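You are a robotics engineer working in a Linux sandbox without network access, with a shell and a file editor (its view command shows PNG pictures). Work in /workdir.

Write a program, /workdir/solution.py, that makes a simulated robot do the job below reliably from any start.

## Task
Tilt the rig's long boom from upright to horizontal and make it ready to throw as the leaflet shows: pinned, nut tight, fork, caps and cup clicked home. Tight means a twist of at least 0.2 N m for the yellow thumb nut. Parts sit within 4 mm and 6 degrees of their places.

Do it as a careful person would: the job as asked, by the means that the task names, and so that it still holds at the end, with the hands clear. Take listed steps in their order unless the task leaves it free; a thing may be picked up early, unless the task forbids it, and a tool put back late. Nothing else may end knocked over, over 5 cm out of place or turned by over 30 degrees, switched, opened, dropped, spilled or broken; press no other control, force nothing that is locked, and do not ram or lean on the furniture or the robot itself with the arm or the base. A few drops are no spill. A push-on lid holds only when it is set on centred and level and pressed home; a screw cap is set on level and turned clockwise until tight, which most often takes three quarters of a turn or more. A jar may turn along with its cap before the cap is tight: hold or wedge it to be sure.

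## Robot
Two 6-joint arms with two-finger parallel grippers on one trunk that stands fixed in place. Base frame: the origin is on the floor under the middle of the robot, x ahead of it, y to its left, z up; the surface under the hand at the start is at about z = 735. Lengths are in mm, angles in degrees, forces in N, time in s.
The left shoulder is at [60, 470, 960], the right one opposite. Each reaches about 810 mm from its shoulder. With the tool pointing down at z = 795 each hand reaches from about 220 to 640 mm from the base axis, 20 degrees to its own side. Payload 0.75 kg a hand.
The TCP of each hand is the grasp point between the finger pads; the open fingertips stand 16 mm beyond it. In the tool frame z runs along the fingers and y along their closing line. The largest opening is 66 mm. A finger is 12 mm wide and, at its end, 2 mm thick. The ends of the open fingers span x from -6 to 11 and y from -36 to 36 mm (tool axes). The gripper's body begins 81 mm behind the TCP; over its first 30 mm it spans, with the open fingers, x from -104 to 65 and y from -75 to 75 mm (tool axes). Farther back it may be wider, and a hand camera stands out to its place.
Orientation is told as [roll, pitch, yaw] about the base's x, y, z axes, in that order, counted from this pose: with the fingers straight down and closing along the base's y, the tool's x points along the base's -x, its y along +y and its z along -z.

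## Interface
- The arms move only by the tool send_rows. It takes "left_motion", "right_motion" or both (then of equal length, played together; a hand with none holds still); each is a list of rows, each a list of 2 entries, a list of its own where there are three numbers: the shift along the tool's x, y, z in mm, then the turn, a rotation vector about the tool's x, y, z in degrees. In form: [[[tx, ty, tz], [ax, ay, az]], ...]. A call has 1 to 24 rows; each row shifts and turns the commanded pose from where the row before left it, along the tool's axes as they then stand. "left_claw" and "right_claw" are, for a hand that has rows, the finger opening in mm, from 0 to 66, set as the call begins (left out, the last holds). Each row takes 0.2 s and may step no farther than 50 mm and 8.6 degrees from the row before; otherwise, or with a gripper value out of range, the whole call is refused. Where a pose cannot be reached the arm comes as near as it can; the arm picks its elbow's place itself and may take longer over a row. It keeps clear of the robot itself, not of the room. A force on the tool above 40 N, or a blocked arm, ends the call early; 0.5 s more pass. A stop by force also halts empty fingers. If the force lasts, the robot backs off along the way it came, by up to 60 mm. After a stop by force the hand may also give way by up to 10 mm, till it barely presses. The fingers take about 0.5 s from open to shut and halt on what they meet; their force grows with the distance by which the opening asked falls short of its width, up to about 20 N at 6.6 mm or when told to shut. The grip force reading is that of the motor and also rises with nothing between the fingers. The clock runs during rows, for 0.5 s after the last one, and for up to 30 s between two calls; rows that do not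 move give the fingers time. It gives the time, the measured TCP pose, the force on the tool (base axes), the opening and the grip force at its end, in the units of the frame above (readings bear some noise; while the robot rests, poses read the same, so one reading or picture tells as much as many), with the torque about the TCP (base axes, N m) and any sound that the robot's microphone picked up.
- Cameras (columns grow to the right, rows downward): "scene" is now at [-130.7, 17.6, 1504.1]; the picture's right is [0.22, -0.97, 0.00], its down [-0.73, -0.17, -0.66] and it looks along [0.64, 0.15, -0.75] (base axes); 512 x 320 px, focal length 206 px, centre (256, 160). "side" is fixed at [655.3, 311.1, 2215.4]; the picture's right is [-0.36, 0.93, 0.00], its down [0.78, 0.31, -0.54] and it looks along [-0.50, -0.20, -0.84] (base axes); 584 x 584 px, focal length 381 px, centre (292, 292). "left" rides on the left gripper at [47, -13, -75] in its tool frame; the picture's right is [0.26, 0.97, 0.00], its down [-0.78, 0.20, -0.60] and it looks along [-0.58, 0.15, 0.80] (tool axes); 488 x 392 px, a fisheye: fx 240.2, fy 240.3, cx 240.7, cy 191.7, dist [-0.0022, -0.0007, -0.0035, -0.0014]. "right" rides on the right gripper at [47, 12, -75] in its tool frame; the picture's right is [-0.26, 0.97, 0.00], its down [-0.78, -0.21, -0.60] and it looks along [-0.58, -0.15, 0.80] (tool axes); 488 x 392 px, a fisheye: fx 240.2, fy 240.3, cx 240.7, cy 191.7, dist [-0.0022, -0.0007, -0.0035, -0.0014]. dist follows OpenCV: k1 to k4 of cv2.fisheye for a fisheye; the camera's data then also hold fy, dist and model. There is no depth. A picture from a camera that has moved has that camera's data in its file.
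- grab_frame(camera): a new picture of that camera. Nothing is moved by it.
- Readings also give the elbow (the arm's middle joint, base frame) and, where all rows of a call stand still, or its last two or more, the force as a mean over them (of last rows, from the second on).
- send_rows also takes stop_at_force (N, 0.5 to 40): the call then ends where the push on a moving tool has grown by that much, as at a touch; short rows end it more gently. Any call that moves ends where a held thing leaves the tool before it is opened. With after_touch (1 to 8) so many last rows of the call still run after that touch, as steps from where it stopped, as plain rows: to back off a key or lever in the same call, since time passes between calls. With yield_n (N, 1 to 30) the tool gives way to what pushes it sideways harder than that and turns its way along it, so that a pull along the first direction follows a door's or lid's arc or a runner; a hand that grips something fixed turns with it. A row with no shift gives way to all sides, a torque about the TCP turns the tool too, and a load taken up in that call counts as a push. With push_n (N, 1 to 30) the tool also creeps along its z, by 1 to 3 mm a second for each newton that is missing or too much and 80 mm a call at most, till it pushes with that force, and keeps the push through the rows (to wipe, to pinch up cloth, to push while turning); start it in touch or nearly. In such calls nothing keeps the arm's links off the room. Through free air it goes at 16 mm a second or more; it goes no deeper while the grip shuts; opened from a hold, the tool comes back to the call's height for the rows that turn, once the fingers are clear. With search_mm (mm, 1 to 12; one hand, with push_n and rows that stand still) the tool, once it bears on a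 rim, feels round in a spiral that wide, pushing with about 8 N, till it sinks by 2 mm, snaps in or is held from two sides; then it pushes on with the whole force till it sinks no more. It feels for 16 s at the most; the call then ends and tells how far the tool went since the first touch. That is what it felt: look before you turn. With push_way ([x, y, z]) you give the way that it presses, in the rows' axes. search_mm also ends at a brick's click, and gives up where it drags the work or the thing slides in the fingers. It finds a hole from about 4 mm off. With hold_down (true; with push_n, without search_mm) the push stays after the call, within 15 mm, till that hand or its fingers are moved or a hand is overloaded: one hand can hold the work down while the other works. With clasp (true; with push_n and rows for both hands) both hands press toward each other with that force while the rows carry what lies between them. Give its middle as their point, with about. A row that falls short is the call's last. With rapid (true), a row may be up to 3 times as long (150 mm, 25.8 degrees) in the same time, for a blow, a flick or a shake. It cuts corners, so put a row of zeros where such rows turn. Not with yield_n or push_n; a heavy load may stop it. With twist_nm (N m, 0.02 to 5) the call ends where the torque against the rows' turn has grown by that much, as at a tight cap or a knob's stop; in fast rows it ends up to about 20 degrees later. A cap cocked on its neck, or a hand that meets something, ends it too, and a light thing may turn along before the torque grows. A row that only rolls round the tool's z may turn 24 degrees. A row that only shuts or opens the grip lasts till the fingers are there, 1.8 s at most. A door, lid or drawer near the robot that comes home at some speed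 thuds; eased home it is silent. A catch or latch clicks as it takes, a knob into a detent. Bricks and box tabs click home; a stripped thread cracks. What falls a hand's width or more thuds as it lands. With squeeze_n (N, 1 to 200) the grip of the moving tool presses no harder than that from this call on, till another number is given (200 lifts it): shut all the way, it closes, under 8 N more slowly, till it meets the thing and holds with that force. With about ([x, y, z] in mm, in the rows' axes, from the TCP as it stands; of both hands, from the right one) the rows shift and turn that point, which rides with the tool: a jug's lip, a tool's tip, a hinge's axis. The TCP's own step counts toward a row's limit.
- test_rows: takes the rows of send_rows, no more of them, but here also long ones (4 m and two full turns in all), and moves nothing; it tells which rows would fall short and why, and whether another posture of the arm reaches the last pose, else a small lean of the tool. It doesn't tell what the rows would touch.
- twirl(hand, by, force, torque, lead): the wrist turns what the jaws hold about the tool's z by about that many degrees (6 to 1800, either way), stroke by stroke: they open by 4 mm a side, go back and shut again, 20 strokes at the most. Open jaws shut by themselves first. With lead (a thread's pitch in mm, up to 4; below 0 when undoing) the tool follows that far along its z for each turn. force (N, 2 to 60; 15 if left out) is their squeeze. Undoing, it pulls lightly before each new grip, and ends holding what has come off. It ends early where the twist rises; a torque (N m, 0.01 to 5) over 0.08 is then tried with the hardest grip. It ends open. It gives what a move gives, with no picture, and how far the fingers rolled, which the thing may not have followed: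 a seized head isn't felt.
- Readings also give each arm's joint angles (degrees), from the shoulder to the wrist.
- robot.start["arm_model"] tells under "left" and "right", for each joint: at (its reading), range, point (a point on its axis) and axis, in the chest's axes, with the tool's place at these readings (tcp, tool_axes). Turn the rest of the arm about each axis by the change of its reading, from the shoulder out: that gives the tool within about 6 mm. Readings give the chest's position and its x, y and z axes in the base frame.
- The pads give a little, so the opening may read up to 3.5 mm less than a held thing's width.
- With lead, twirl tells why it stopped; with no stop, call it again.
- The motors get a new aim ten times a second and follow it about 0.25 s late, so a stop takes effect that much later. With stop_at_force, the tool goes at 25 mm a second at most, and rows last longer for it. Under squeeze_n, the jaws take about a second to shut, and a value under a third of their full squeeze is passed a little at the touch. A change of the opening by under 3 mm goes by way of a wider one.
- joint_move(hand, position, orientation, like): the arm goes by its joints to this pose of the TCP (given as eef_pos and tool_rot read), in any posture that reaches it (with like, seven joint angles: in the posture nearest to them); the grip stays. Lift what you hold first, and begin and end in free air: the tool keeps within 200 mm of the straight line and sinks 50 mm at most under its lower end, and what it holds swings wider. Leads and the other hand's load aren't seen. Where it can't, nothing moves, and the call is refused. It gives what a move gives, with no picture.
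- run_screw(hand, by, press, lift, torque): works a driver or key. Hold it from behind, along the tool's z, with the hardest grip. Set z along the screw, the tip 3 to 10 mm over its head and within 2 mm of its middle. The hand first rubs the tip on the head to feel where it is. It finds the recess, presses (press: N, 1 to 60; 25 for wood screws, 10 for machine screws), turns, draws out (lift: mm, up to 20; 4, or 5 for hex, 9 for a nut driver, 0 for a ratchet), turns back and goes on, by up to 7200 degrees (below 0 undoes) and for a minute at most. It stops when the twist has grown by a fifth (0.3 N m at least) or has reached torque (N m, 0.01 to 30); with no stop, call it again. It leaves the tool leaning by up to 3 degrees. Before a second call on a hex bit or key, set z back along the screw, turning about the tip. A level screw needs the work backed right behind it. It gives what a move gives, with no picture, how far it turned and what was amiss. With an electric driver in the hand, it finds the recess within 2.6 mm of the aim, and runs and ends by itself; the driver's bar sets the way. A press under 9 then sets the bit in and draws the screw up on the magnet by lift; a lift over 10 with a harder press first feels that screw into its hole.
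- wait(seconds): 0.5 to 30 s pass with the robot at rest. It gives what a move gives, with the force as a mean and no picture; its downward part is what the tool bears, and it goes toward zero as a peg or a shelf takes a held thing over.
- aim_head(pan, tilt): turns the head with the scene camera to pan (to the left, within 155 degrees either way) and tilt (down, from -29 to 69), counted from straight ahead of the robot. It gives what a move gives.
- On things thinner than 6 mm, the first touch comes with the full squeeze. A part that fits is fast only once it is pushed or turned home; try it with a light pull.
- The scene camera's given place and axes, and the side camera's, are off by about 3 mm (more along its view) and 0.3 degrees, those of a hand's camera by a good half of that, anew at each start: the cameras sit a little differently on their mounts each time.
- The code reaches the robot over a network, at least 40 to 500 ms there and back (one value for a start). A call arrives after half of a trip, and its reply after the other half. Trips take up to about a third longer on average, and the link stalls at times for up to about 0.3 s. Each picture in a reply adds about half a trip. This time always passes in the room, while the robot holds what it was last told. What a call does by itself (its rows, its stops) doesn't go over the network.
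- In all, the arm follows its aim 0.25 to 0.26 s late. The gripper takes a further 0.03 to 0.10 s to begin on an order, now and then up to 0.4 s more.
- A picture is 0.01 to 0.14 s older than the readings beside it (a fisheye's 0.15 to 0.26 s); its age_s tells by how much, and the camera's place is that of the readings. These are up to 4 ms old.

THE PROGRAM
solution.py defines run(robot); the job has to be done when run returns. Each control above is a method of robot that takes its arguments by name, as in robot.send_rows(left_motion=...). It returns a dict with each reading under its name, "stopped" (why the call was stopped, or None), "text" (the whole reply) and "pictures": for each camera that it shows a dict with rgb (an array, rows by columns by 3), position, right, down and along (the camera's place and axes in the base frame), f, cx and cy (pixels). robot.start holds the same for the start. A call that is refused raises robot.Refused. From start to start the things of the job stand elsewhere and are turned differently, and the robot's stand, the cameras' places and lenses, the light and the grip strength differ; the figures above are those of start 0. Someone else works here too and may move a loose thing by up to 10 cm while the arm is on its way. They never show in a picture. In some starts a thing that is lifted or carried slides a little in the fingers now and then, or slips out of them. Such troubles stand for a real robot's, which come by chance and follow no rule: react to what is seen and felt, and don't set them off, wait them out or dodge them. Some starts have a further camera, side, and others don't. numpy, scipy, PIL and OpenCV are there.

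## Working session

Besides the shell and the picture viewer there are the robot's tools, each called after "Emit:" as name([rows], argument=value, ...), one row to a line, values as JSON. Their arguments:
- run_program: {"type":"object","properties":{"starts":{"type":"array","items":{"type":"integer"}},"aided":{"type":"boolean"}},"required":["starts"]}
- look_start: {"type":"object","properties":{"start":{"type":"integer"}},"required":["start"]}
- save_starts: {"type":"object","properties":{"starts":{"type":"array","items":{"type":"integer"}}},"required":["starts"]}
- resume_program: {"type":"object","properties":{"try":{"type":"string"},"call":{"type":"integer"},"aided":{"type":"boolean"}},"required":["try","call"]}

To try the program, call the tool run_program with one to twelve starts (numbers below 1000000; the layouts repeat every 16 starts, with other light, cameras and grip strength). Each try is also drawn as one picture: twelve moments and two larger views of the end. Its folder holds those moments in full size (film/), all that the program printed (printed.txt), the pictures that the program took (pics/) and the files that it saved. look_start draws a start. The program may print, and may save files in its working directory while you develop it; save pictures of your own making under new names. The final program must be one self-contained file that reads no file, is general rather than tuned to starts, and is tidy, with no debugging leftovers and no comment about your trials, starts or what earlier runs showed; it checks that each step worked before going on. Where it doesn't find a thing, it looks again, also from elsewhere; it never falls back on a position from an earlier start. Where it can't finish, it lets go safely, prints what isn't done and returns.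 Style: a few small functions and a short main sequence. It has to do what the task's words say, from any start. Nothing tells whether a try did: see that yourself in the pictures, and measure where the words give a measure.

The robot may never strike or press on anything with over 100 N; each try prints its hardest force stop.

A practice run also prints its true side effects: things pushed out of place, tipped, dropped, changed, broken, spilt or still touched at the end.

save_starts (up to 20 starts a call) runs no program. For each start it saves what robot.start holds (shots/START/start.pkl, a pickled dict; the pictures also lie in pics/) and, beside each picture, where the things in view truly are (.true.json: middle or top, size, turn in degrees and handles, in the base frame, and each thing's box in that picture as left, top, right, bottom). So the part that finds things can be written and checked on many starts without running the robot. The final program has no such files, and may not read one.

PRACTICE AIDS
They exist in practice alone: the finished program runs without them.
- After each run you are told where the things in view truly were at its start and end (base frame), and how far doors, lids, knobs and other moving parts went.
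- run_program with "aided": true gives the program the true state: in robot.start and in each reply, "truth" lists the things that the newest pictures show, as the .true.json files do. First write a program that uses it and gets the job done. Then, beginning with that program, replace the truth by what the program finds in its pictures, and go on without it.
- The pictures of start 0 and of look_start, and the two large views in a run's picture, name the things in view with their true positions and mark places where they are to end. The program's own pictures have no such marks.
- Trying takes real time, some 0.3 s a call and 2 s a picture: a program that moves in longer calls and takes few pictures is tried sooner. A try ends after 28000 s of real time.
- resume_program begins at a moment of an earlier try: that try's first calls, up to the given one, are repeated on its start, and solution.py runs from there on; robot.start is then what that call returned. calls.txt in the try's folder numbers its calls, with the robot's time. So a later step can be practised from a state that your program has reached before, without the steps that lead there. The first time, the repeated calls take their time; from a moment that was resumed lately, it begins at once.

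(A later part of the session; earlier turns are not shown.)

```bash
cd /workdir; cat w/src/b_models.py
```

```text
from a_geom import *


# ---------------------------------------------------------------- the kit and the hands
# The rig's frame lies on the table under the pivot, and the boom's at the pivot; the long arm points along -y.
# A colour is (log red / green, log blue / green) in a picture balanced on the table's wood.

WOOD, BLACK, GREY, WHITE = (0.18, -0.29), (0.06, -0.1), (0.04, -0.07), (0.04, -0.11)
SAME = np.eye(4)
PAD = 4.2  # the middle of the finger pads, along the tool's x


def rig_shape():
    s = Shape().box((-41.8, 41.8), (-184.9, 75), (0, 8), 0.5, corner=2)
    s.holes([(x, 50 - 10 * k, 8) for x in (-34, 34) for k in range(22)], Z, 2.35)
    for x, y in itertools.product((-30, 30), (65, -175)):
        s.circle(np.array([x, y, 9.5]), Z, 3.65, 0.5)
    s.box((-16.3, 16.3), (-112.3, -87.7), (7, 22), 1)
    for g in (-1, 1):
        s.line((g * 8.3, -104.3, 22), (g * 8.3, -95.7, 22), Z, -g * X, mark=1)
        s.line((-7.3, -100 + g * 5.3, 22), (7.3, -100 + g * 5.3, 22), Z, -g * Y, mark=1)
    for g in (-1, 1):
        s.box((g * 13.9, g * 22.1), (-6.2, 6.2), (7, 114), 0.8, corner=5)
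        s.box((g * 13, g * 22), (-55, 55), (8, 21), drawn=False)
        for h in (-1, 1):
            foot, top = np.array([0, h * 40, 13.1]), np.array([0, h * 6, 71.5])
            s.box((g * 22, g * 30.1), (-4.9, 4.9), (-5, 72.6), 0.8, moved(between(Z, top - foot), foot), corner=5)
    return s.rod((-13, 0, 100), (13, 0, 100), 10, drawn=False)


def boom_shape():
    s = Shape().box((-8, 8), (-192.8, 82), (-5.9, 5.9), 0.8, corner=3)
    for g in (-1, 1):
        s.holes([(g * 8, 10 * k - 0.4, 0) for k in range(-18, 8)], g * X, 2.4)
    for y in (-148, -184):
        s.rod((0, y, 5.9), (0, y, 24.3), 2.75, (None, 0.5))
    return s.rod((0, 65, 5.9), (0, 65, 9), 12).rod((0, 65, 9), (0, 65, 57.2), 3.75, (None, 0.3))


def holder_shape():
    s = Shape().box((-29, 29), (-72, 69), (0, 8), 0.5).box((-16, 16), (-53, -29), (8, 23), 0.8)
    return s.rod((0, 32, 8), (0, 32, 12), 17, (None, 0.3)).holes([(0, 32, 12)], Z, 14)


def leaflet_shape():
    s = Shape().hull([(x, y, z) for x, z in ((0, 0), (132, 267), (193, 0)) for y in (-210, 210)])
    foot, top, front = np.array([0, 210, 1]), np.array([66, 210, 133]), unit((-2, 0, 1))
    for g in (-1, 1):
        s.line(foot * [1, g, 1], top * [1, g, 1], front, unit(g * Y - 3 * front))
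    return s.line(foot * [1, -1, 1], foot, front, unit(-Z - 3 * front))


def fork_shape():
    s = Shape((-0.38, -0.16)).box((-7.7, 7.7), (-4.8, 4.8), (0, 11.5), 0.5).box((-9, 9), (-9.05, 9.05), (10.6, 83.9), 0.8)
    for g in (-1, 1):
        s.holes([(g * 9, 0, 19.7 + 10 * k) for k in range(5)], g * X, 2.35)
    for g in (-1, 1):
        s.box((g * 9.1, g * 16.4), (-9.05, 9.05), (69.8, 111), 1.2)
        s.holes([(g * 16.4, 0, 100.4)], g * X, 3.1).holes([(g * 9.1, 0, 100.4)], -g * X, 3.1)
    return s


def pin_shape():
    s = Shape((0.76, -0.2)).box((-10, 10), (-9, 9), (-9, 9), 3)
    return s.rod((10, 0, 0), (47.3, 0, 0), 2.85, (None, None)).ball((47.3, 0, 0), 2.85)


def extension_shape():
    s = Shape(WHITE).box((-8.8, 8.8), (-148, 9.3), (0, 10.1), 0.6, corner=4)
    for z, normal in ((10.1, Z), (0, -Z)):
        s.holes([(0, 0, z), (0, -36, z)], normal, 3.25).holes([(0, -51.2 - 10 * k, z) for k in range(8)], normal, 2.55)
    return s.rod((0, -138.5, 10.1), (0, -138.5, 18), 2.9, (None, 0.5))


def round_shape(colour, radius, height, bevel, bore=None):
    s = Shape(colour).rod((0, 0, 0), (0, 0, height), radius, bevel)
    return s.holes([(0, 0, height)], Z, bore) if bore else s


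def finger_edges(opening):
    """The fingers' sharp edges in the tool's frame."""
    s = Shape().hull(np.vstack([np.eye(3), -np.ones(3)]) - 300 * Z)
    far, near, tip = np.array([-1.2, -0.1, 16.4]), np.array([8.2, 3.2, 16.4]), np.array([10, 0, 16.4])
    lines = [(far, (-27.4, 7.2, -56), 0.03, 0.85, (-0.1, -1, 0.1), (-1, 0, 0.35)),
             (near, (18.8, 25.6, -36), 0.03, 0.8, (1, 0, 0.16), (0, 1, 0.4)), (far, tip, 0.1, 0.9, -Y, Z)]
    for g, (a, b, begin, end, one, other) in itertools.product((-1, 1), lines):
        mirror = np.array([1, g, 1])
        s.line(*((a + (b - a) * t + Y * opening / 2) * mirror for t in (begin, end)), unit(one) * mirror, unit(other) * mirror)
    return s


def add_fingers(s, opening):
    blade = [(x, y, 16) for x in (-1, 10) for y in (0, 2.5)] + [(19, 5, -36), (19, 25.6, -36)]
    blade += [(x, y, -56) for x in (-27.4, 19) for y in (7.2, 25.6)]
    root = [(x, y, z) for x, z in ((18, -36), (25, -43), (28, -50), (27, -58), (22, -81), (-26, -81), (-27, -56)) for y in (6.5, 25.6)]
    for g, corners in itertools.product((-1, 1), (blade, root)):
        s.hull((corners + Y * opening / 2) * [1, g, 1])
    return s


@functools.lru_cache(None)
def finger_shape(opening):
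    """What the hand hides from its own camera."""
    return add_fingers(Shape(), opening).box((-60, -30), (-300, 300), (-111, -54), drawn=False)


@functools.lru_cache(None)
def hand_shape(sign, opening):
    s = add_fingers(Shape(), opening)
    for box in (((-24, 26), (-75, 75), (-111, -78)), ((-105, -20), (-25, 25), (-136, -98)),
                ((20, 66), (0, 26 * sign), (-100, -70)), ((-32, 32), (-32, 32), (-225, -111))):
        s.box(*box, drawn=False)
    return s


class Thing:
    """Something on the table. A part also has ways to rest, turns that leave it alike, and places to grip it.

    A grip is a point, the closing line, the width there and a cost. The nose is the point that enters its seat first.
    """

    def __init__(self, name, shape, rests=(SAME,), twins=(SAME,), grips=(), mass=0.02, nose=(0, 0, 0)):
        self.name, self.shape, self.mass, self.nose = name, shape, mass, np.array(nose, float)
        self.twins, self.grips, self.round = np.array(twins), grips, len(twins) > 4
        self.rests = [moved(T, -Z * carry(T, shape.points)[:, 2].min()) for T in rests]
        self.pose, self.fixed, self.merit = None, shape.colour is None, 0.0

    def middle(self):
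        return carry(self.pose, self.shape.middle)

    def holds(self):
        """Every way to hold it: the tool's poses in its frame, the widths and the costs."""
        found = []
        for (point, line, width, cost), a, (depth, shallow) in itertools.product(
                self.grips, range(0, 360, 15), ((11, 0), (7, 0.1), (4.5, 0.3), (3, 0.9))):
            T = pose(point) @ between(Y, line) @ turn(Y * a) @ shift(-PAD, 0, depth - 16)
            if min(apart(hand_shape(sign, round(width) + 4), self.shape, inv(T), 2) for sign in (-1, 1)) > 0.5:
                found.append((T, width, cost + shallow))
        return [np.array(column) for column in zip(*found)]


def boom():
    return Thing("boom", boom_shape(), grips=[((0, -y, 0), g * line, width, (170 - y) / 200) for y in (60, 130, 166) for g in (-1, 1)
                                              for line, width in ((X, 16), (Z, 11.8))])


def kit():
    """The loose parts, in the leaflet's order."""
    spun = [turn(Z * a) for a in range(0, 360, 15)]
    side, over = turn(X * 90), turn(X * 180)
    fork = Thing("fork", fork_shape(), (SAME, side, turn(Y * 82.8)), (SAME, turn(Z * 180)), [
        ((0, 0, 77), Y, 18, 0), ((0, 0, 55), Y, 18, 0), ((0, 0, 52), X, 18, 0), ((0, 0, 80), X, 33, 0.1), ((0, 0, 101), X, 33, 0.5)], 0.04)
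    pin = Thing("pin", pin_shape(), (SAME, turn(Y * -90)), [turn(X * a) for a in range(0, 360, 90)], [((-1, 0, 0), Y, 18, 0)], nose=(50, 0, 0))
    extension = Thing("extension", extension_shape(), (SAME, turn(Y * 90), turn(Y * -90), turn(X * -3.1) @ turn(Y * 180)), nose=(0, -18, 0),
                      grips=[((0, y, 6), g * X, 17.6, cost) for y, cost in ((-18, 0.3), (-45, 0), (-70, 0.3)) for g in (-1, 1)])
    cap = round_shape(BLACK, 7.4, 14, (0.3, 1.7))
    caps = [Thing("cap", cap, (SAME, side), spun, [((0, 0, 8), Y, 15, 0)]) for _ in range(2)]
    cup = round_shape((0.46, 0.16), 23, 24, (0.5, 0.5), 20).holes([(0, 0, 9.8)], Z, 3.35)
    cup = Thing("cup", cup, (SAME, over, side), spun, [((0, 0, 14), Y, 46, 0)])
    disc = round_shape(GREY, 25, 11.9, (0.7, 0.7), 4.75)
    discs = [Thing("disc", disc, (SAME,), spun, [((0, 0, 7), Y, 50, 0)], 0.15) for _ in range(3)]
    nut = Thing("nut", round_shape((0.2, -0.95), 12.8, 15, (0.8, 0.8), 4.4), (SAME, side), spun, [((0, 0, 9), Y, 25, 0)])
    ball = Thing("ball", Shape((0.6, -0.74)).ball((0, 0, 0), 26), (SAME,), spun, [((0, 0, 0), Y, 52, 0)])
    return [fork, pin, extension, *caps, cup, *discs, nut, ball]
```

```bash
cd /workdir; cat w/src/c_vision.py
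```

```text
from b_models import *


# ---------------------------------------------------------------- pictures

class View:
    """A picture, its lens and the camera's pose in the base frame."""

    def __init__(self, picture):
        self.rgb = np.asarray(picture["rgb"], np.float32)
        self.smooth = cv2.GaussianBlur(self.rgb, (0, 0), 0.6)
        self.focal = np.array([picture["f"], picture.get("fy", picture["f"])], float)
        self.centre = np.array([picture["cx"], picture["cy"]], float) - 0.5
        self.dist = picture.get("dist")
        axes = Rotation.from_matrix(np.array([picture["right"], picture["down"], picture["along"]]).T)
        self.pose = pose(picture["position"], axes.as_matrix())
        self.fingers, self.tints = [], {}
        lit = cv2.morphologyEx((self.smooth.max(axis=2) > 5).astype(np.uint8), cv2.MORPH_CLOSE, np.ones((9, 9), np.uint8))
        self.usable = cv2.erode(lit, np.ones((9, 9), np.uint8), borderValue=0) > 0

    def bent(self, theta):
        return theta * (1 + sum(k * theta ** (2 * i + 2) for i, k in enumerate(self.dist)))

    def project(self, points):
        """Pixels of points given in the camera's frame."""
        if self.dist is None:
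            return points[..., :2] / np.maximum(points[..., 2:], 1e-3) * self.focal + self.centre
        r = np.maximum(np.hypot(points[..., 0], points[..., 1]), 1e-9)
        scale = self.bent(np.minimum(np.arctan2(r, points[..., 2]), 1.6)) / r
        return points[..., :2] * scale[..., None] * self.focal + self.centre

    def pixels(self, points):
        return self.project(carry(inv(self.pose), points))

    def rays(self, pixels):
        """Directions in the base frame."""
        flat = (np.asarray(pixels, float) - self.centre) / self.focal
        r = np.maximum(np.linalg.norm(flat, axis=-1, keepdims=True), 1e-9)
        theta = np.arctan(r) if self.dist is None else r
        for _ in range(0 if self.dist is None else 4):
            theta = theta + r - self.bent(np.minimum(theta, 1.4)) - np.maximum(theta - 1.4, 0)
        return np.concatenate([flat / r * np.sin(theta), np.cos(theta)], axis=-1) @ self.pose[:3, :3].T

    def on_level(self, pixels, height):
        rays = self.rays(pixels)
        return self.pose[:3, 3] + rays * (height - self.pose[2, 3]) / np.minimum(rays[..., 2:], -1e-3)

    def inside(self, pixels):
        col, row = np.round(pixels).astype(int).T
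        rows, cols = self.usable.shape
        return (col >= 0) & (col < cols) & (row >= 0) & (row < rows) & self.usable[np.clip(row, 0, rows - 1), np.clip(col, 0, cols - 1)]

    def open_to(self, points, blockers=()):
        """Which points, in the camera's frame, show in the picture; blockers are shapes with poses in that frame."""
        seen = self.inside(self.project(points)) & (points[:, 2] > 1)
        for shape, T, grow in list(blockers) + self.fingers:
            if seen.any():
                back = inv(T)
                seen[seen] = ~shape.hides(back[:3, 3], carry(back, points[seen]), grow)
        return seen

    def hues(self):
        """Each pixel's colour and lightness, balanced on the table's wood."""
        grid = np.mgrid[4:self.rgb.shape[1]:6, 4:self.rgb.shape[0]:6].reshape(2, -1).T
        ground, (red, green, blue) = self.on_level(grid, TABLE), self.smooth[grid[:, 1], grid[:, 0]].T
        wood = (ground[:, 0] > 220) & (ground[:, 0] < 750) & (np.abs(ground[:, 1] + 100) < 600) & (green > 45)
        wood &= (red > 1.2 * blue) & (red < 2.6 * blue) & (red > green) & (red < 1.5 * green)
        white = np.median(np.c_[red, green, blue][wood], axis=0) if wood.sum() > 20 else np.array([190, 155, 112])
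        level = np.log(self.smooth * (np.array([200, 165, 120]) / white).astype(np.float32) + 12)
        return level[..., ::2] - level[..., 1:2], level.mean(axis=2) - 5.136

    def tint(self, colour):
        """How much each pixel has this colour rather than the table's, from 0 to 1."""
        if colour not in self.tints:
            hue, light = self.hues
            way = np.subtract(colour, WOOD, dtype=np.float32)
            span = np.linalg.norm(way)
            off = hue - np.float32(WOOD)
            along, across = off @ way / span ** 2, off @ (way[::-1] * np.float32([1, -1])) / span
            if colour == BLACK:
                tint = np.clip((-0.5 - light) / 0.5, 0, 1) * np.exp(-(across / 0.18) ** 4)
            elif colour in (GREY, WHITE):
                tint = np.interp(along, (0.15, 0.75, 1.45, 1.85), (0, 1, 1, 0)) * np.exp(-(across / 0.09) ** 4)
                tint *= np.interp(light, (-1.6, -1.2, 0.22, 0.36) if colour == GREY else (-0.75, -0.1, 2, 3), (0, 1, 1, 0))
            else:
                tint = np.clip(1.4 * along - 0.1, 0, 1) * np.exp(-(across / (0.08 + 0.25 * span * np.maximum(along, 0))) ** 4)
            self.tints[colour] = tint.astype(np.float32)
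        return self.tints[colour]

    def odd(self):
        """How unlike the table's wood each pixel is, from 0 to 1."""
        hue, light = self.hues
        off = hue - np.float32(WOOD)
        return np.clip(np.maximum(np.linalg.norm(off, axis=2) / 0.12 - 0.6, -light / 0.2 - 3), 0, 1)

    def free(self):
        """The pixels that the hand leaves free."""
        free = self.usable.copy()
        for shape, T, _ in self.fingers:
            free &= ~self.outline(shape, self.pose @ T, 2)
        return free

    def outline(self, shape, T, grow=0):
        """The pixels that a shape at pose T in the base frame covers."""
        mask = np.zeros(self.usable.shape, np.uint8)
        for cloud in shape.clouds:
            points = carry(inv(self.pose) @ T, cloud)
            pixels = self.project(points[points[:, 2] > 0.1 * np.abs(points[:, :2]).max(axis=1)])
            if len(pixels) > 2:
                cv2.fillConvexPoly(mask, cv2.convexHull(np.round(pixels * 8).astype(np.int32)), 1, shift=3)
        return cv2.dilate(mask, np.ones((2 * grow + 1,) * 2, np.uint8)) > 0


def sample(image, pixels):
    pixels = np.asarray(pixels, np.float32)
    return cv2.remap(image, pixels[..., 0], pixels[..., 1], cv2.INTER_LINEAR, borderMode=cv2.BORDER_REPLICATE)


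class Trace:
    """The visible edges of a shape at pose T in the camera's frame, and the picture's edges near each of them."""

    def __init__(self, view, shape, T, blockers=(), reach=4.0):
        self.view, self.colour, eye = view, shape.colour, inv(T)[:3, 3]
        rows = shape.facing(eye)
        rows = rows[rows[:, 10] >= 0]
        rows = rows[~shape.hides(eye, rows[:, :3] + 0.5 * unit(eye - rows[:, :3]), 0.25, rows[:, 11].astype(int))]
        seen = view.open_to(carry(T, rows[:, :3]), blockers)
        rows, self.shown = rows[seen], seen.sum() / max(len(seen), 1)
        self.points, self.kind = rows[:, :3], rows[:, 10]
        self.pixels = view.project(carry(T, self.points))
        along = (view.project(carry(T, self.points + 0.1 * rows[:, 3:6])) - self.pixels) * 10
        out = view.project(carry(T, self.points + 0.1 * rows[:, 6:9])) - self.pixels
        self.normal = unit(np.c_[along[:, 1], -along[:, 0]])
        self.normal *= np.where(np.sum(self.normal * out, 1) < 0, -1, 1)[:, None]
        sharp = np.clip(2.4 * view.focal[0] / np.linalg.norm(self.points - eye, axis=1) - 0.7, 0.01, 1)
        self.weight = np.minimum(np.linalg.norm(along, axis=1) * rows[:, 9] / 4, 1) * np.choose(self.kind.astype(int), [0.3, 1, sharp])
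        if len(rows) and reach:
            self.search(reach)

    def profile(self, reach):
        """The strength of the picture's edges across each sample, every half pixel."""
        steps = np.arange(-reach - 1, reach + 1.01, 0.5)
        line = self.pixels[:, None] + self.normal[:, None] * steps[:, None]
        side = self.normal[:, None, ::-1] * [0.6, -0.6]
        colours = (sample(self.view.smooth, line + side) + sample(self.view.smooth, line - side)) / 2
        change = colours[:, 2:] - colours[:, :-2]
        size = np.where((self.kind == 2)[:, None], np.maximum(change.mean(axis=2), 0), np.sqrt(np.mean(change ** 2, axis=2)))
        return size / (colours.mean(axis=(1, 2))[:, None] + 25)

    def search(self, reach):
        size = self.profile(reach)
        left, mid, right = size[:, :-2], size[:, 1:-1], size[:, 2:]
        peak = np.where((mid > left) & (mid >= right), mid, 0)
        place = np.arange(-reach, reach + 0.01, 0.5) + 0.25 * np.clip((right - left) / np.maximum(2 * mid - left - right, 1e-6), -1, 1)
        if self.colour is not None:
            within = sample(self.view.tint(self.colour), self.pixels[:, None] + self.normal[:, None] * (place[..., None] - 2))
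            peak = peak * np.where((self.kind == 1)[:, None], np.clip(2 * within, 0.1, 1), 1)
        best = np.argsort(-peak, axis=1)[:, :3]
        self.places = np.take_along_axis(place, best, 1)
        peak = np.take_along_axis(peak, best, 1)
        self.strength = peak ** 2 / (peak ** 2 + 0.035 ** 2) * np.sqrt(peak / np.maximum(peak[:, :1], 1e-6))

    def misfit(self, T, width):
        """Each sample's distance from its edge in pixels, its weight, and its slope by a twist of the shape."""
        at = carry(T, self.points)
        pixels = self.view.project(at)
        off = np.sum((pixels - self.pixels) * self.normal, 1)[:, None] - self.places
        trust = self.strength / (1 + (off / width) ** 2) ** 2
        pick = np.arange(len(off)), trust.argmax(axis=1)
        push = np.stack([np.sum((self.view.project(at + 0.05 * axis) - pixels) * self.normal, 1) for axis in T[:3, :3].T], 1) * 20
        return off[pick], trust[pick] * self.weight, np.c_[push, np.cross(self.points, push) * RAD]

    def share(self, T):
        """The share of the visible edges that the picture bears out."""
        return self.misfit(T, 1.5)[1].sum() / self.weight.sum() if len(self.points) else 0.0


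PIXEL_NOISE = 0.7


def fit(terms, prior, start=None, reaches=(6, 3, 2)):
    """Fit parameters x to pictures. A term is (view, shape, x -> pose in the camera's frame, x -> blockers).

    prior holds the spread of each parameter about zero, or is an information matrix.
    Returns x, the information that the pictures gave, the share of edges borne out, and their amount.
    """
    prior = np.diag(1 / np.square(prior, dtype=float)) if np.ndim(prior) == 1 else prior
    x = np.zeros(len(prior)) if start is None else np.array(start, float)
    for reach in reaches:
        traces = [(Trace(view, shape, place(x), blockers(x), reach), place) for view, shape, place, blockers in terms]
        traces = [(trace, place) for trace, place in traces if len(trace.points)]
        chains = [slope(lambda v, back=inv(place(x)): small_twist(back @ place(v)), x) for _, place in traces]
        for width in np.geomspace(reach, max(reach / 3, 1.0), 4):
            told, pull = np.zeros_like(prior), -prior @ x
            for (trace, place), chain in zip(traces, chains):
                off, weight, rate = trace.misfit(place(x), width)
                rate = rate @ chain
                told += rate.T @ (rate * weight[:, None]) / PIXEL_NOISE ** 2
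                pull -= rate.T @ (off * weight) / PIXEL_NOISE ** 2
            x = x + np.linalg.solve(told + prior, pull)
    amount = sum(trace.weight.sum() for trace, _ in traces)
    return x, told, sum(trace.share(place(x)) * trace.weight.sum() for trace, place in traces) / max(amount, 1e-6), amount


def small_twist(T):
    return np.r_[T[:3, 3], np.array([T[2, 1] - T[1, 2], T[0, 2] - T[2, 0], T[1, 0] - T[0, 1]]) / (2 * RAD)]


def edge_maps(view, blur):
    """How strong the picture's edges are across each of eight directions."""
    dx, dy = (cv2.Sobel(view.smooth, cv2.CV_32F, *order) / 8 for order in ((1, 0), (0, 1)))
    level = cv2.GaussianBlur(view.smooth.mean(axis=2), (0, 0), 3) + 25
    maps = []
    for a in np.arange(8) * np.pi / 8:
        across, along = (np.mean((dx * np.cos(b) + dy * np.sin(b)) ** 2, axis=2) / level ** 2 for b in (a, a + np.pi / 2))
        size = np.maximum(across - along, 0) / (across + along + 0.04 ** 2) * view.usable
        size = cv2.GaussianBlur(size.astype(np.float32), (0, 0), blur)
        maps.append(size - 0.7 * cv2.GaussianBlur(size, (0, 0), 6))
    return np.array(maps)


def few(traces, places, count):
    """Some evenly spread edge samples, in the camera's frame, and which of the eight directions each faces."""
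    points = np.vstack([carry(T, trace.points) for trace, T in zip(traces, places)])
    normal, weight = np.vstack([t.normal for t in traces]), np.concatenate([t.weight for t in traces])
    keep = np.searchsorted(np.cumsum(weight), np.linspace(0, weight.sum(), count + 2)[1:-1])
    return points[keep].astype(np.float32), np.round(np.arctan2(normal[keep, 1], normal[keep, 0]) * 8 / np.pi).astype(int) % 8


def agreement(view, maps, points, way):
    """How well each set of points lies on the picture's edges."""
    pixels = view.project(points)
    col, row = (np.clip(np.round(pixels[..., k]), 0, maps.shape[2 - k] - 1).astype(int) for k in (0, 1))
    return maps[way, row, col].mean(axis=1)


def peaks(scores, places, count):
    """The best few of the scores whose places lie more than 1 apart."""
    scores, found = np.array(scores), []
    for _ in range(count):
        found.append(scores.argmax())
        scores[np.linalg.norm(places - places[found[-1]], axis=1) < 1] = -np.inf
    return found


def swings(view, traces, places, limit, count=4):
    """Turns of the camera, best first, that lay the traced shapes on the picture's edges."""
    maps, (points, way) = edge_maps(view, 1.2), few(traces, places, 400)
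    flat, roll = np.arange(-limit, limit + 0.01, 0.45), np.arange(-limit, limit + 0.01, 1.5)
    grid = np.array([v for v in itertools.product(flat, flat, roll) if np.linalg.norm(v) <= 1.1 * limit])
    turns = grid @ between(Z, points.mean(axis=0))[:3, :3].T
    scores = [agreement(view, maps, points @ Rotation.from_rotvec(some, degrees=True).as_matrix().astype(np.float32), way)
              for some in np.array_split(turns, 1 + len(turns) // 1000)]
    return turns[peaks(np.concatenate(scores), grid * [1, 1, 0.3], count)]


def on_table(T, x):
    """A pose after a slide and a turn on the table."""
    return moved(pose(T[:3, 3], turn(Z * x[2])[:3, :3] @ T[:3, :3]), (x[0], x[1], 0))


def sweep(view, shapes, spots, yaws, blockers=()):
    """The pose on the table at which these shapes, each at its own offset, best lie on the picture's edges."""
    maps, back, middle, scores = edge_maps(view, 1.3), inv(view.pose), spots.mean(axis=0), []
    offsets = ((spots - middle) @ view.pose[:3, :3]).astype(np.float32)
    for yaw in yaws:
        places = [back @ pose(middle) @ turn(Z * yaw) @ T for _, T in shapes]
        points, way = few([Trace(view, shape, T, reach=0) for (shape, _), T in zip(shapes, places)], places, 90)
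        scores.append(agreement(view, maps, points + offsets[:, None], way))
    grid, fits = np.array([(*spot[:2], yaw) for yaw in yaws for spot in spots]), []
    for k in peaks(np.concatenate(scores), grid / [25, 25, 12], 10):
        start = on_table(shift(z=TABLE), grid[k])
        terms = [(view, shape, lambda x, T=T: back @ on_table(start, x) @ T, lambda x: blockers) for shape, T in shapes]
        x, _, share, _ = fit(terms, (30, 30, 10), reaches=(4, 3, 2))
        fits.append((share, on_table(start, x)))
    return max(fits, key=lambda found: found[0])
```

```bash
cd /workdir; cat w/src/d_arm.py
```

```text
from c_vision import *


# ---------------------------------------------------------------- the arms

LOW, HIGH = np.array([-120, -100, 17, -166, 13, -166]), np.array([120, 67, 168, 166, 122, 166])
STIFFNESS = np.array([43, 265, 227, 10, 37, 10.4])
UPPER, CRANK, FORE, HAND = 300.0, 59.55, 300.0, 199.7
DOWN = np.diag([-1.0, 1.0, -1.0])
# The spread of an arm's errors: joint offsets, its base, the camera's mount, and what is left at one posture.
ERRORS = np.array([0.5, 0.5, 0.5, 2.4, 2, 2.6, 7, 7, 4, 0.35, 0.35, 1, 1.5, 1.5, 2.5, 0.18, 0.18, 0.18, 0.5, 0.5, 0.5, 0.15, 0.15, 0.15])


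def spin(k, angles):
    """Turns about axis k, one for each angle."""
    c, s = np.cos(np.asarray(angles) * RAD), np.sin(np.asarray(angles) * RAD)
    R, i, j = np.zeros(c.shape + (3, 3)), (k + 1) % 3, (k + 2) % 3
    R[..., k, k], R[..., i, i], R[..., j, j], R[..., j, i], R[..., i, j] = 1, c, c, s, -s
    return R


def chain(shoulder, a):
    """The tool's pose at these joint angles, and a point on each joint's axis with its direction."""
    about_z, about_y = spin(2, a), spin(1, a)
    upper = about_z[0] @ about_y[1]
    fore = upper @ about_y[2] @ about_z[3]
    R = fore @ about_y[4] @ about_z[5]
    elbow = shoulder + upper @ (CRANK, 0, UPPER)
    wrist = elbow + fore[:, 2] * FORE
    return (pose(wrist + R[:, 2] * HAND, R), np.array([shoulder, shoulder, elbow, wrist, wrist, wrist]),
            np.array([Z, upper[:, 1], upper[:, 1], fore[:, 2], fore[:, 1], R[:, 2]]))


def solve(shoulder, T):
    """The joint angles for one tool pose or many, elbow up and wrist unflipped; nan beyond the reach."""
    w = T[..., :3, 3] - T[..., :3, 2] * HAND - shoulder
    out, upper, crank = np.hypot(w[..., 0], w[..., 1]), np.hypot(UPPER, CRANK), np.arctan2(CRANK, UPPER)
    cosine = (out ** 2 + w[..., 2] ** 2 - upper ** 2 - FORE ** 2) / (2 * upper * FORE)
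    bend = np.arccos(np.where(np.abs(cosine) < 1, cosine, np.nan))
    lift = np.arctan2(out, w[..., 2]) - np.arctan2(FORE * np.sin(bend), upper + FORE * np.cos(bend))
    waist = np.arctan2(w[..., 1], w[..., 0])
    M = np.swapaxes(spin(2, waist / RAD) @ spin(1, (lift + bend) / RAD), -1, -2) @ T[..., :3, :3]
    return np.stack([waist, lift - crank, bend + crank, np.arctan2(M[..., 1, 2], M[..., 0, 2]),
                     np.arccos(np.clip(M[..., 2, 2], -1, 1)), np.arctan2(M[..., 2, 1], -M[..., 2, 0])], axis=-1) / RAD


def strain(a):
    """How awkward postures are; infinite outside the joints' ranges."""
    over = np.maximum([0, 0, 45, 0, 35, 0] - a, 0) * [0, 0, 1 / 18, 0, 1 / 14, 0]
    over += np.maximum(np.abs(a) - [80, 60, 150, 70, 110, 130], 0) / [30, 30, 20, 80, 20, 40]
    return np.where(np.all((a > LOW) & (a < HIGH), axis=-1), np.sum(over ** 2, axis=-1), np.inf)


class Trouble(Exception):
    """A step did not go as it should."""


class Arm:
    """An arm with its camera. It learns how its readings differ from the truth, and makes up for its joints' friction."""

    def __init__(self, robot, side):
        self.robot, self.side, self.sign = robot, side, -1 if side == "left" else 1
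        self.shoulder = np.array([60, -470.0 * self.sign, 960])
        self.error, self.doubt = np.zeros(24), np.diag(ERRORS ** 2)
        self.way, self.trim, self.load = np.zeros(6), np.zeros((3, 6)), 0.0
        self.a = self.command = solve(self.shoulder, self.reported(robot.start))
        self.read(robot.start)
        self.view = View(robot.start["pictures"][side])
        self.mount = inv(self.reported(robot.start)) @ self.view.pose
        self.home = solve(self.shoulder, pose((270, -500 * self.sign, 1010), DOWN))
        self.held, self.in_hand, self.sightings = None, None, 0

    def reported(self, reply):
        turned = Rotation.from_euler("xyz", reply[self.side + "_tool_rot"], degrees=True)
        return pose(reply[self.side + "_eef_pos"], turned.as_matrix() @ DOWN)

    def read(self, reply):
        self.reply, self.opening = reply, reply[self.side + "_opening"]
        self.arrive(self.reported(reply))

    def arrive(self, reported):
        a = solve(self.shoulder, reported)
        kept = np.ones(24)
        kept[18:] = np.exp(-np.linalg.norm(a - self.a) / 40)
        self.a, self.error = a, self.error * kept
        self.doubt = self.doubt * np.outer(kept, kept) + np.diag((1 - kept ** 2) * ERRORS ** 2)

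    def base(self, error):
        return shift(450, 0, TABLE) @ twist(error[6:12]) @ shift(-450, 0, -TABLE)

    def tool(self, a=None, error=None):
        """Where the tool truly is at these readings."""
        a, error = self.a if a is None else a, self.error if error is None else error
        return self.base(error) @ chain(self.shoulder, a + error[:6])[0] @ twist(error[18:])

    def lens(self, error=None):
        """The camera's pose in the tool's frame."""
        return self.mount @ twist((self.error if error is None else error)[12:18])

    def angles(self, T):
        """The readings at which the tool truly has this pose, or these poses."""
        return solve(self.shoulder, inv(self.base(self.error)) @ T @ inv(twist(self.error[18:]))) - self.error[:6]

    def learn(self, camera, terms, search, extra=()):
        """Fit the pose camera(error), and further unknowns with these spreads, to a picture; take the result into the errors.

        terms(pose) gives the fit's terms and search(spread) its starts. Returns the amount of edges found and the further unknowns.
        """
        guess = camera(self.error)
        H = slope(lambda error: small_twist(inv(guess) @ camera(error)), self.error)
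        spread = H @ self.doubt @ H.T
        weight = np.linalg.inv(block_diag(spread, *np.square(extra)))
        fits = [fit(terms(lambda x: guess @ twist(x)), weight, start, reaches) for start, reaches in search(spread)]
        x, told, share, amount = max(fits, key=lambda f: f[2] * f[3] - 0.5 * f[0] @ weight @ f[0], default=(0, 0, 0, 0))
        if share < 0.5 or amount < 40 or x @ weight @ x > 60:
            return 0.0, np.zeros(len(extra))
        gain = self.doubt @ H.T @ weight[:6, :6]
        self.error = self.error + gain @ x[:6]
        self.doubt = self.doubt - gain @ (spread - np.linalg.inv(told + weight)[:6, :6]) @ gain.T
        for _ in range(2):
            self.error = self.error + np.diag(ERRORS ** 2) @ H.T @ np.linalg.solve(
                H @ np.diag(ERRORS ** 2) @ H.T, small_twist(inv(camera(self.error)) @ guess @ twist(x)))
        return share * amount, x[6:]

    def learn_mount(self):
        """Find by the fingers' edges how the camera sits on the hand."""
        edges = finger_edges(self.opening)
        self.learn(self.lens, lambda lens: [(self.view, edges, lambda x: inv(lens(x)), lambda x: [])],
                   lambda spread: [(np.zeros(6), (14, 8, 5, 3, 2))])
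        self.aimed()

    def photo(self):
        """A picture taken at rest."""
        for _ in range(4):
            before, self.view = self.a, View(self.robot.grab_frame(camera=self.side)["pictures"][self.side])
            self.arrive(self.view.pose @ inv(self.mount))
            if np.abs(self.a - before).max() < 0.1:
                break
        return self.aimed()

    def aimed(self):
        """The last picture, with the camera's pose and the hand's parts as they are now believed."""
        self.view.pose, back = self.tool() @ self.lens(), inv(self.lens())
        self.view.fingers = [(finger_shape(round(self.opening)), back, 1.0)]
        if self.held:
            self.view.fingers.append((self.held.shape, back @ self.in_hand, 1.0))
        return self.view

    def lead(self, a, force):
        """How far the command must lie ahead of the joints to carry the arm, overcome friction and push with this force."""
        T, points, axes = chain(self.shoulder, a)
        elbow, wrist, tip = (np.vstack([points[2:4], T[:3, 3]]) - self.shoulder) @ np.cross(axes[1], Z) / 1000
        lever = np.cross(axes, T[:3, 3] - points) / 1000
        bend = lever @ (np.add(force, Z * 9.81 * self.load)) / STIFFNESS / RAD
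        sag = bend + [0, -2.05 * (0.89 * elbow + 0.75 * wrist + 0.35 * tip), -0.35, 0, 0, 0]
        friction = np.array([0.15, 0.36 + 0.5 * abs(sag[1]), 0.42, 0.12, 0.18, 0.15])
        return sag + self.way * friction + self.trim[self.way.astype(int), range(6)]

    def rows(self, commands):
        """Rows that lead through these commands, and the command after each row."""
        rows, reached, last = [], [], self.command
        for command in commands:
            step = untwist(inv(chain(self.shoulder, last)[0]) @ chain(self.shoulder, command)[0])
            parts = int(max(np.linalg.norm(step[:3]) / 46, np.linalg.norm(step[3:]) / 8.2)) + 1
            for a in np.linspace(last, command, parts + 1)[1:]:
                step = untwist(inv(chain(self.shoulder, last)[0]) @ chain(self.shoulder, a)[0]).round(4)
                rows.append([step[:3].tolist(), step[3:].tolist()])
                reached.append(last := a)
        return rows, reached

    def send(self, commands, claw=None, **options):
        rows, reached = self.rows(commands)
        if claw is not None:
            options[self.side + "_claw"] = float(claw)
        self.sounds = ""
        for first in range(0, len(rows), 24):
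            self.read(self.robot.send_rows(**{self.side + "_motion": rows[first:first + 24]}, **options))
            self.command = reached[first:first + 24][-1]
            self.sounds += self.reply["text"]
            if self.reply["stopped"]:
                self.command = self.a
                raise Trouble(f"the {self.side} arm stopped: {self.reply['stopped']}")

    def follow(self, path, step=40.0, force=(0, 0, 0), rest=0, **options):
        """Move through these postures, by at most step a row; the force grows along the way."""
        stations, ways, path = [], [], [self.a] + list(path)
        for a, b in zip(path, path[1:]):
            self.way = np.where(np.abs(b - a) > 0.025, np.sign(b - a), self.way)
            move = untwist(inv(self.tool(a)) @ self.tool(b))
            parts = int(max(np.linalg.norm(move[:3]), 5.2 * np.linalg.norm(move[3:]), 4 * np.abs(b - a).max()) / step) + 1
            stations += list(np.linspace(a, b, parts + 1)[1 if stations else 0:])
            ways += [self.way] * (len(stations) - len(ways))
        commands = []
        for a, self.way, share in zip(stations, ways, np.linspace(0, 1, len(stations))):
            commands.append(a + self.lead(a, np.multiply(force, share)))
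        self.send(commands + commands[-1:] * rest, **options)

    def line(self, T, spacing=12.0):
        """Postures along the straight line to this pose."""
        now = self.tool()
        move = untwist(inv(now) @ T)
        shares = np.linspace(0, 1, int(np.linalg.norm(move[:3]) / spacing) + 2)[1:]
        path = self.angles(np.array([now @ twist(move * share) for share in shares]))
        if not np.all((path > LOW - 5) & (path < HIGH + 5)):
            raise Trouble(f"the {self.side} arm does not reach")
        return path

    def miss(self, T, point):
        """By how much a point of the tool has still to move for the tool to have this pose."""
        return carry(T, point) - carry(self.tool(), point)

    def settle(self, T, point=(4, 0, 12), within=(1.0, 1.0, 1.0), tries=5, step=12.0):
        """Go straight to a pose in free air, and correct till the point is there."""
        for _ in range(tries):
            if np.linalg.norm(self.miss(T, point) / within) < 1:
                return True
            path = self.line(T)
            moving = np.abs(path[-1] - ([self.a] + list(path))[-2]) > 0.025
            self.follow(path, step)
            slot = self.way.astype(int), range(6)
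            self.trim[slot] = np.clip(self.trim[slot] + 0.75 * moving * np.clip(path[-1] - self.a, -0.5, 0.5), -0.7, 0.7)
        return np.linalg.norm(self.miss(T, point) / within) < 1

    def relax(self, claw=None, rows=1, **options):
        """Stop pushing, and set the fingers."""
        self.way = np.zeros(6)
        self.send([self.a + self.lead(self.a, (0, 0, 0))] * rows, claw, **options)
```

```bash
cd /workdir; cat w/src/e_world.py; cat w/src/g_plan.py
```

```text
from d_arm import *


# ---------------------------------------------------------------- what stands on the table

CLEAR = 0.15  # the merit of a clear sighting
SPECK = Shape().box((-2, 2), (-2, 2), (-2, 2), drawn=False)


class World:
    """The rig, its surroundings and the parts, as far as they have been found."""

    def __init__(self, arms):
        self.rig, self.boom = Thing("rig", rig_shape()), boom()
        self.holder, self.leaflet = Thing("holder", holder_shape()), Thing("leaflet", leaflet_shape())
        self.stand = Thing("stand", Shape().box((120, 185), (-700, 700), (760, 835), drawn=False))
        self.stand.pose = SAME
        self.parts = kit()
        self.things = [self.rig, self.boom, self.holder, self.leaflet, self.stand] + self.parts
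        self.arms, self.rng = arms, np.random.default_rng(0)
        self.tilt, self.play, self.zone, self.range = 55.0, 0.3, None, 590.0

    def set_boom(self, tilt):
        for part in self.parts[2:]:
            if part.fixed:
                part.pose = self.boom_at(tilt) @ inv(self.boom.pose) @ part.pose
        self.tilt, self.boom.pose = tilt, self.boom_at(tilt)

    def boom_at(self, tilt):
        return self.rig.pose @ shift(z=100) @ turn(X * -tilt)

    def seat(self, part):
        """A part's pose on the rig, the way it goes in, and how far it goes from first touch to home."""
        fork, _, extension, _, _, cup = self.parts[:6]
        k = sum(other.fixed for other in self.parts if other.name == part.name and other is not part)
        host, place, length = {
            "fork": (self.rig, (0, -100, 11), 11), "pin": (fork, (-26.4, 0, 100.4), 40), "extension": (self.boom, (0, -148, 5.9), 18.4),
            "cap": (self.boom, (0, -148 - 36 * k, 16), 8.3), "cup": (extension, (0, -138.5, 10.1), 7.9), "ball": (cup, (0, 0, 40.6), 10),
            "disc": (self.boom, (0, 65, 9 + 11.9 * k), 48.2 - 11.9 * k), "nut": (self.boom, (0, 65, 44.7), 12.5)}[part.name]
        return host.pose @ pose(place), host.pose[:3, :3] @ (X if part.name == "pin" else -Z), length

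    def known(self, but=()):
        held = [arm.held for arm in self.arms]
        return [thing for thing in self.things if thing.pose is not None and thing not in but and thing not in held]

    def sure(self, but=()):
        return [thing for thing in self.known(but) if thing.fixed or thing.merit > 0.02]

    def taken(self, part, T):
        """Whether another part of its kind is at this pose already."""
        return any(other.name == part.name and np.linalg.norm(other.middle() - carry(T, part.shape.middle)) < part.shape.size
                   for other in self.known([part]))

    def loose(self):
        return [part for part in self.parts if not part.fixed and all(part is not arm.held for arm in self.arms)]

    def ceiling(self):
        """How high the table counts: as high as the fork while that has not been seen clearly."""
        return TABLE + max([0] + [100 for part in self.loose() if part.name == "fork" and part.merit < CLEAR])

    def blockers(self, camera, point, size, but=()):
        """The things that may hide what lies within size of a point, with their poses in the camera's frame."""
        eye, back = camera[:3, 3], inv(camera)
        sight = np.linspace(eye, point, 30)
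        spare = size + np.linalg.norm(point - eye) / 58
        return [(thing.shape, back @ thing.pose, -0.3) for thing in self.sure(but)
                if thing.shape.gap(carry(inv(thing.pose), sight)).min() < spare]

    def gap(self, shape, T, but=(), enough=25.0, table=True):
        """How far a shape at pose T is from the table and the things on it."""
        least, middle = min(enough, (shape.points @ T[2, :3]).min() + T[2, 3] - TABLE if table else enough), carry(T, shape.middle)
        for thing in self.known(but):
            if np.linalg.norm(thing.middle() - middle) < shape.size + thing.shape.size + least:
                least = min(least, apart(shape, thing.shape, inv(T) @ thing.pose, max(least, 0)))
        return least

    def room(self, arm, a, opening, but=(), enough=25.0, table=True):
        """How far the arm at this posture, with what it holds, is from everything else."""
        T, joints, hand = arm.tool(a), chain(arm.shoulder, a)[1], hand_shape(arm.sign, round(opening))
        least = self.gap(hand, T, but, enough, False)
        if table:
            least = min(least, (hand.points @ T[2, :3]).min() + T[2, 3] - self.ceiling())
        if arm.held and arm.held not in but:
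            least = self.gap(arm.held.shape, T @ arm.in_hand, but, least, table)
        fore = np.linspace(joints[2], joints[3], 10)
        tall = [thing.shape.gap(carry(inv(thing.pose), fore)).min() - 38 for thing in self.known(but) if thing.shape.size > 100]
        return min([least] + tall)

    def ground(self, point):
        """The height of what bears a thing at this place."""
        on = [thing.shape.gap(carry(inv(thing.pose), [[*point[:2], TABLE + 4]]))[0] < 0
              for thing in (self.rig, self.holder) if thing.pose is not None]
        return TABLE + 8 * any(on)

    def in_zone(self, points, margin=0.0):
        """Which points lie over the working part of the table."""
        return (points[..., :2] @ self.zone[:, :2].T + self.zone[:, 2]).max(axis=-1) < -margin


def clear(world, arm, path, opening, margin):
    """Whether the arm keeps this margin along a path; near its ends, what the ends leave."""
    ends = [min(margin, world.room(arm, a, opening) - 2) for a in (path[0], path[-1])]
    stations = []
    for a, b in zip(path, path[1:]):
        stations += list(np.linspace(a, b, int(np.abs(b - a) @ [9, 9, 7, 3, 4, 2] / 16) + 2)[1:])
    for k in np.random.default_rng(0).permutation(len(stations)):
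        need = min(margin, ends[0] + 2 * k, ends[1] + 2 * (len(stations) - 1 - k))
        if world.room(arm, stations[k], opening, enough=need + 1) < need:
            return False
    return True


def route(world, arm, goal, opening):
    """Postures that lead to the goal through free air."""
    rng, start = np.random.default_rng(1), arm.a
    raised = [[a] + [arm.angles(moved(arm.tool(a), d)) for d in (Z * 50, Z * 110, Z * 180, (-70, 0, 50), (-110, 0, 130))] for a in (start, goal)]
    paths = [[start, a, b, goal] for a in raised[0] for b in raised[1]]
    for _ in range(150):
        a, b = (ends[rng.integers(6)] for ends in raised)
        paths.append([start, a, a + (b - a) * rng.random(6) + rng.normal(size=6) * [12, 14, 14, 15, 15, 15] - [0, 15, 0, 0, 0, 0], b, goal])
    paths = [np.array(path) for path in paths if np.all(np.isfinite(strain(np.array([a for a in path if a is not start]))))]
    paths.sort(key=lambda path: np.sum(np.linalg.norm(np.diff(path, axis=0) * [2, 2, 2, 1, 1, 0.7], axis=1)))
    for margin, path in itertools.product((24, 12), paths):
        path = path[np.r_[True, np.abs(np.diff(path, axis=0)).max(axis=1) > 0]]
        if len(path) > 1 and clear(world, arm, path, opening, margin):
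            return path[1:]
    raise Trouble(f"no free way for the {arm.side} arm")
from f_see import *


# ---------------------------------------------------------------- choosing how to hold a part

def gape(width):
    """The opening with which the fingers come to a part."""
    return min(width + 20, 66)


class Site:
    """The postures in which an arm can hold a part at a pose, by hold and twin, and what each costs.

    The part leaves or comes by the shift out; the open hand goes along its fingers.
    """

    def __init__(self, world, arm, part, T, out=Z * 30, spare=20):
        self.world, self.arm, self.part, self.out = world, arm, part, out
        self.openings = np.minimum(part.holds[1] + spare, 66)
        self.tools = T @ part.twins @ part.holds[0][:, None]
        self.postures = arm.angles(self.tools)
        corners = hand_shape(arm.sign, round(self.openings.max())).points
        low = (self.tools[..., 2, :3] @ corners[ConvexHull(corners).vertices].T).min(axis=-1) + self.tools[..., 2, 3]
        self.costs = np.where(low > TABLE + 1.2, strain(self.postures), np.inf)
        self.checked = np.zeros(self.costs.shape, bool)

    def confirm(self, hold):
        """Whether the cheapest posture for this hold has been checked for room already; if not, it is now."""
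        k = hold, self.costs[hold].argmin()
        if self.checked[k]:
            return True
        T, cost = self.tools[k], 0.0
        for tool, wanted in ((T, 7), (moved(T, self.out), 7), (T @ shift(z=-20), 7), (T @ shift(z=-45), 12)):
            a = self.arm.angles(tool)
            room = self.world.room(self.arm, a, self.openings[hold], [self.part], 13, table=False) if np.isfinite(strain(a)) else -1
            cost = max(cost, (max(wanted - room, 0) / 4) ** 2 + 0.3 * strain(a)) if room > 0.8 else np.inf
            if cost == np.inf:
                break
        self.costs[k] += cost
        self.checked[k] = True
        return False

    def tool(self, hold):
        return self.tools[hold, self.costs[hold].argmin()]


def common_hold(part, start, goal, worst=12.0, extra=0.0):
    """The cheapest hold that serves at both sites, and its cost."""
    while True:
        costs = part.holds[2] + extra + start.costs.min(axis=1) + goal.costs.min(axis=1)
        hold = costs.argmin()
        if costs[hold] > worst:
            return None, np.inf
        if start.confirm(hold) and goal.confirm(hold):
            return hold, costs[hold]


def seat_site(world, arm, part):
    seat, way, length = world.seat(part)
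    return Site(world, arm, part, seat, -way * (length + 15), 10)


def leanings(part):
    """The cost of holding a part aslant; the nut is to be turned by the wrist."""
    upright = -part.holds[0][:, 2, 2]
    return {"nut": 200, "disc": 3, "cap": 2, "cup": 1.5, "extension": 1}.get(part.name, 0) * (1 - upright)


def direct(world, part, T, goals, worst=12.0):
    """The best way to take a part from pose T to one of these sites: cost, arm, hold, the site of the pick and the goal."""
    plans = []
    for goal in goals:
        start = Site(world, goal.arm, part, T)
        hold, cost = common_hold(part, start, goal, worst, leanings(part))
        plans.append((cost, goal.arm, hold, start, goal))
        worst = min(worst, cost)
    return min(plans, key=lambda plan: plan[0])


def bare_spots(world, part):
    """Poses on bare table, in front of the rig and clear of everything, at which a part might be set down."""
    points = table_grid(15).reshape(-1, 3)
    local = carry(inv(world.rig.pose), points)
    points = points[world.in_zone(points, 55) & (local[:, 0] < -80) & (local[:, 1] > -450) & (np.abs(points[:, 1]) < 330)]
    for point in world.rng.permutation(points):
        rest = part.rests[0 if world.rng.random() < 0.7 else world.rng.integers(len(part.rests))]
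        T = turn(Z * world.rng.uniform(0, 360)) @ rest
        T = moved(T, point - carry(T, part.shape.middle) * [1, 1, 0])
        if world.in_zone(carry(T, part.shape.points), 25).all() and world.gap(part.shape, T, [part], 35, table=False) >= 30:
            yield T


def relay(world, part, seats):
    """The best way to set a part down where a hand can take it on to its seat: the cost in all, the plan and the pose."""
    starts, best = [Site(world, arm, part, part.pose) for arm in world.arms], (np.inf, None, None)
    for T in itertools.islice(bare_spots(world, part), 30):
        for start in starts:
            goal = Site(world, start.arm, part, T, spare=12)
            hold, cost = common_hold(part, start, goal, min(best[0], 12))
            if hold is not None:
                onward = min(direct(world, part, T, seats, min(best[0] - cost, 12))[0], 20) if seats else 0
                if cost + onward + (T[2, 2] < 0.9) < best[0]:
                    best = cost + onward + (T[2, 2] < 0.9), (cost, start.arm, hold, start, goal), T
    return best
```

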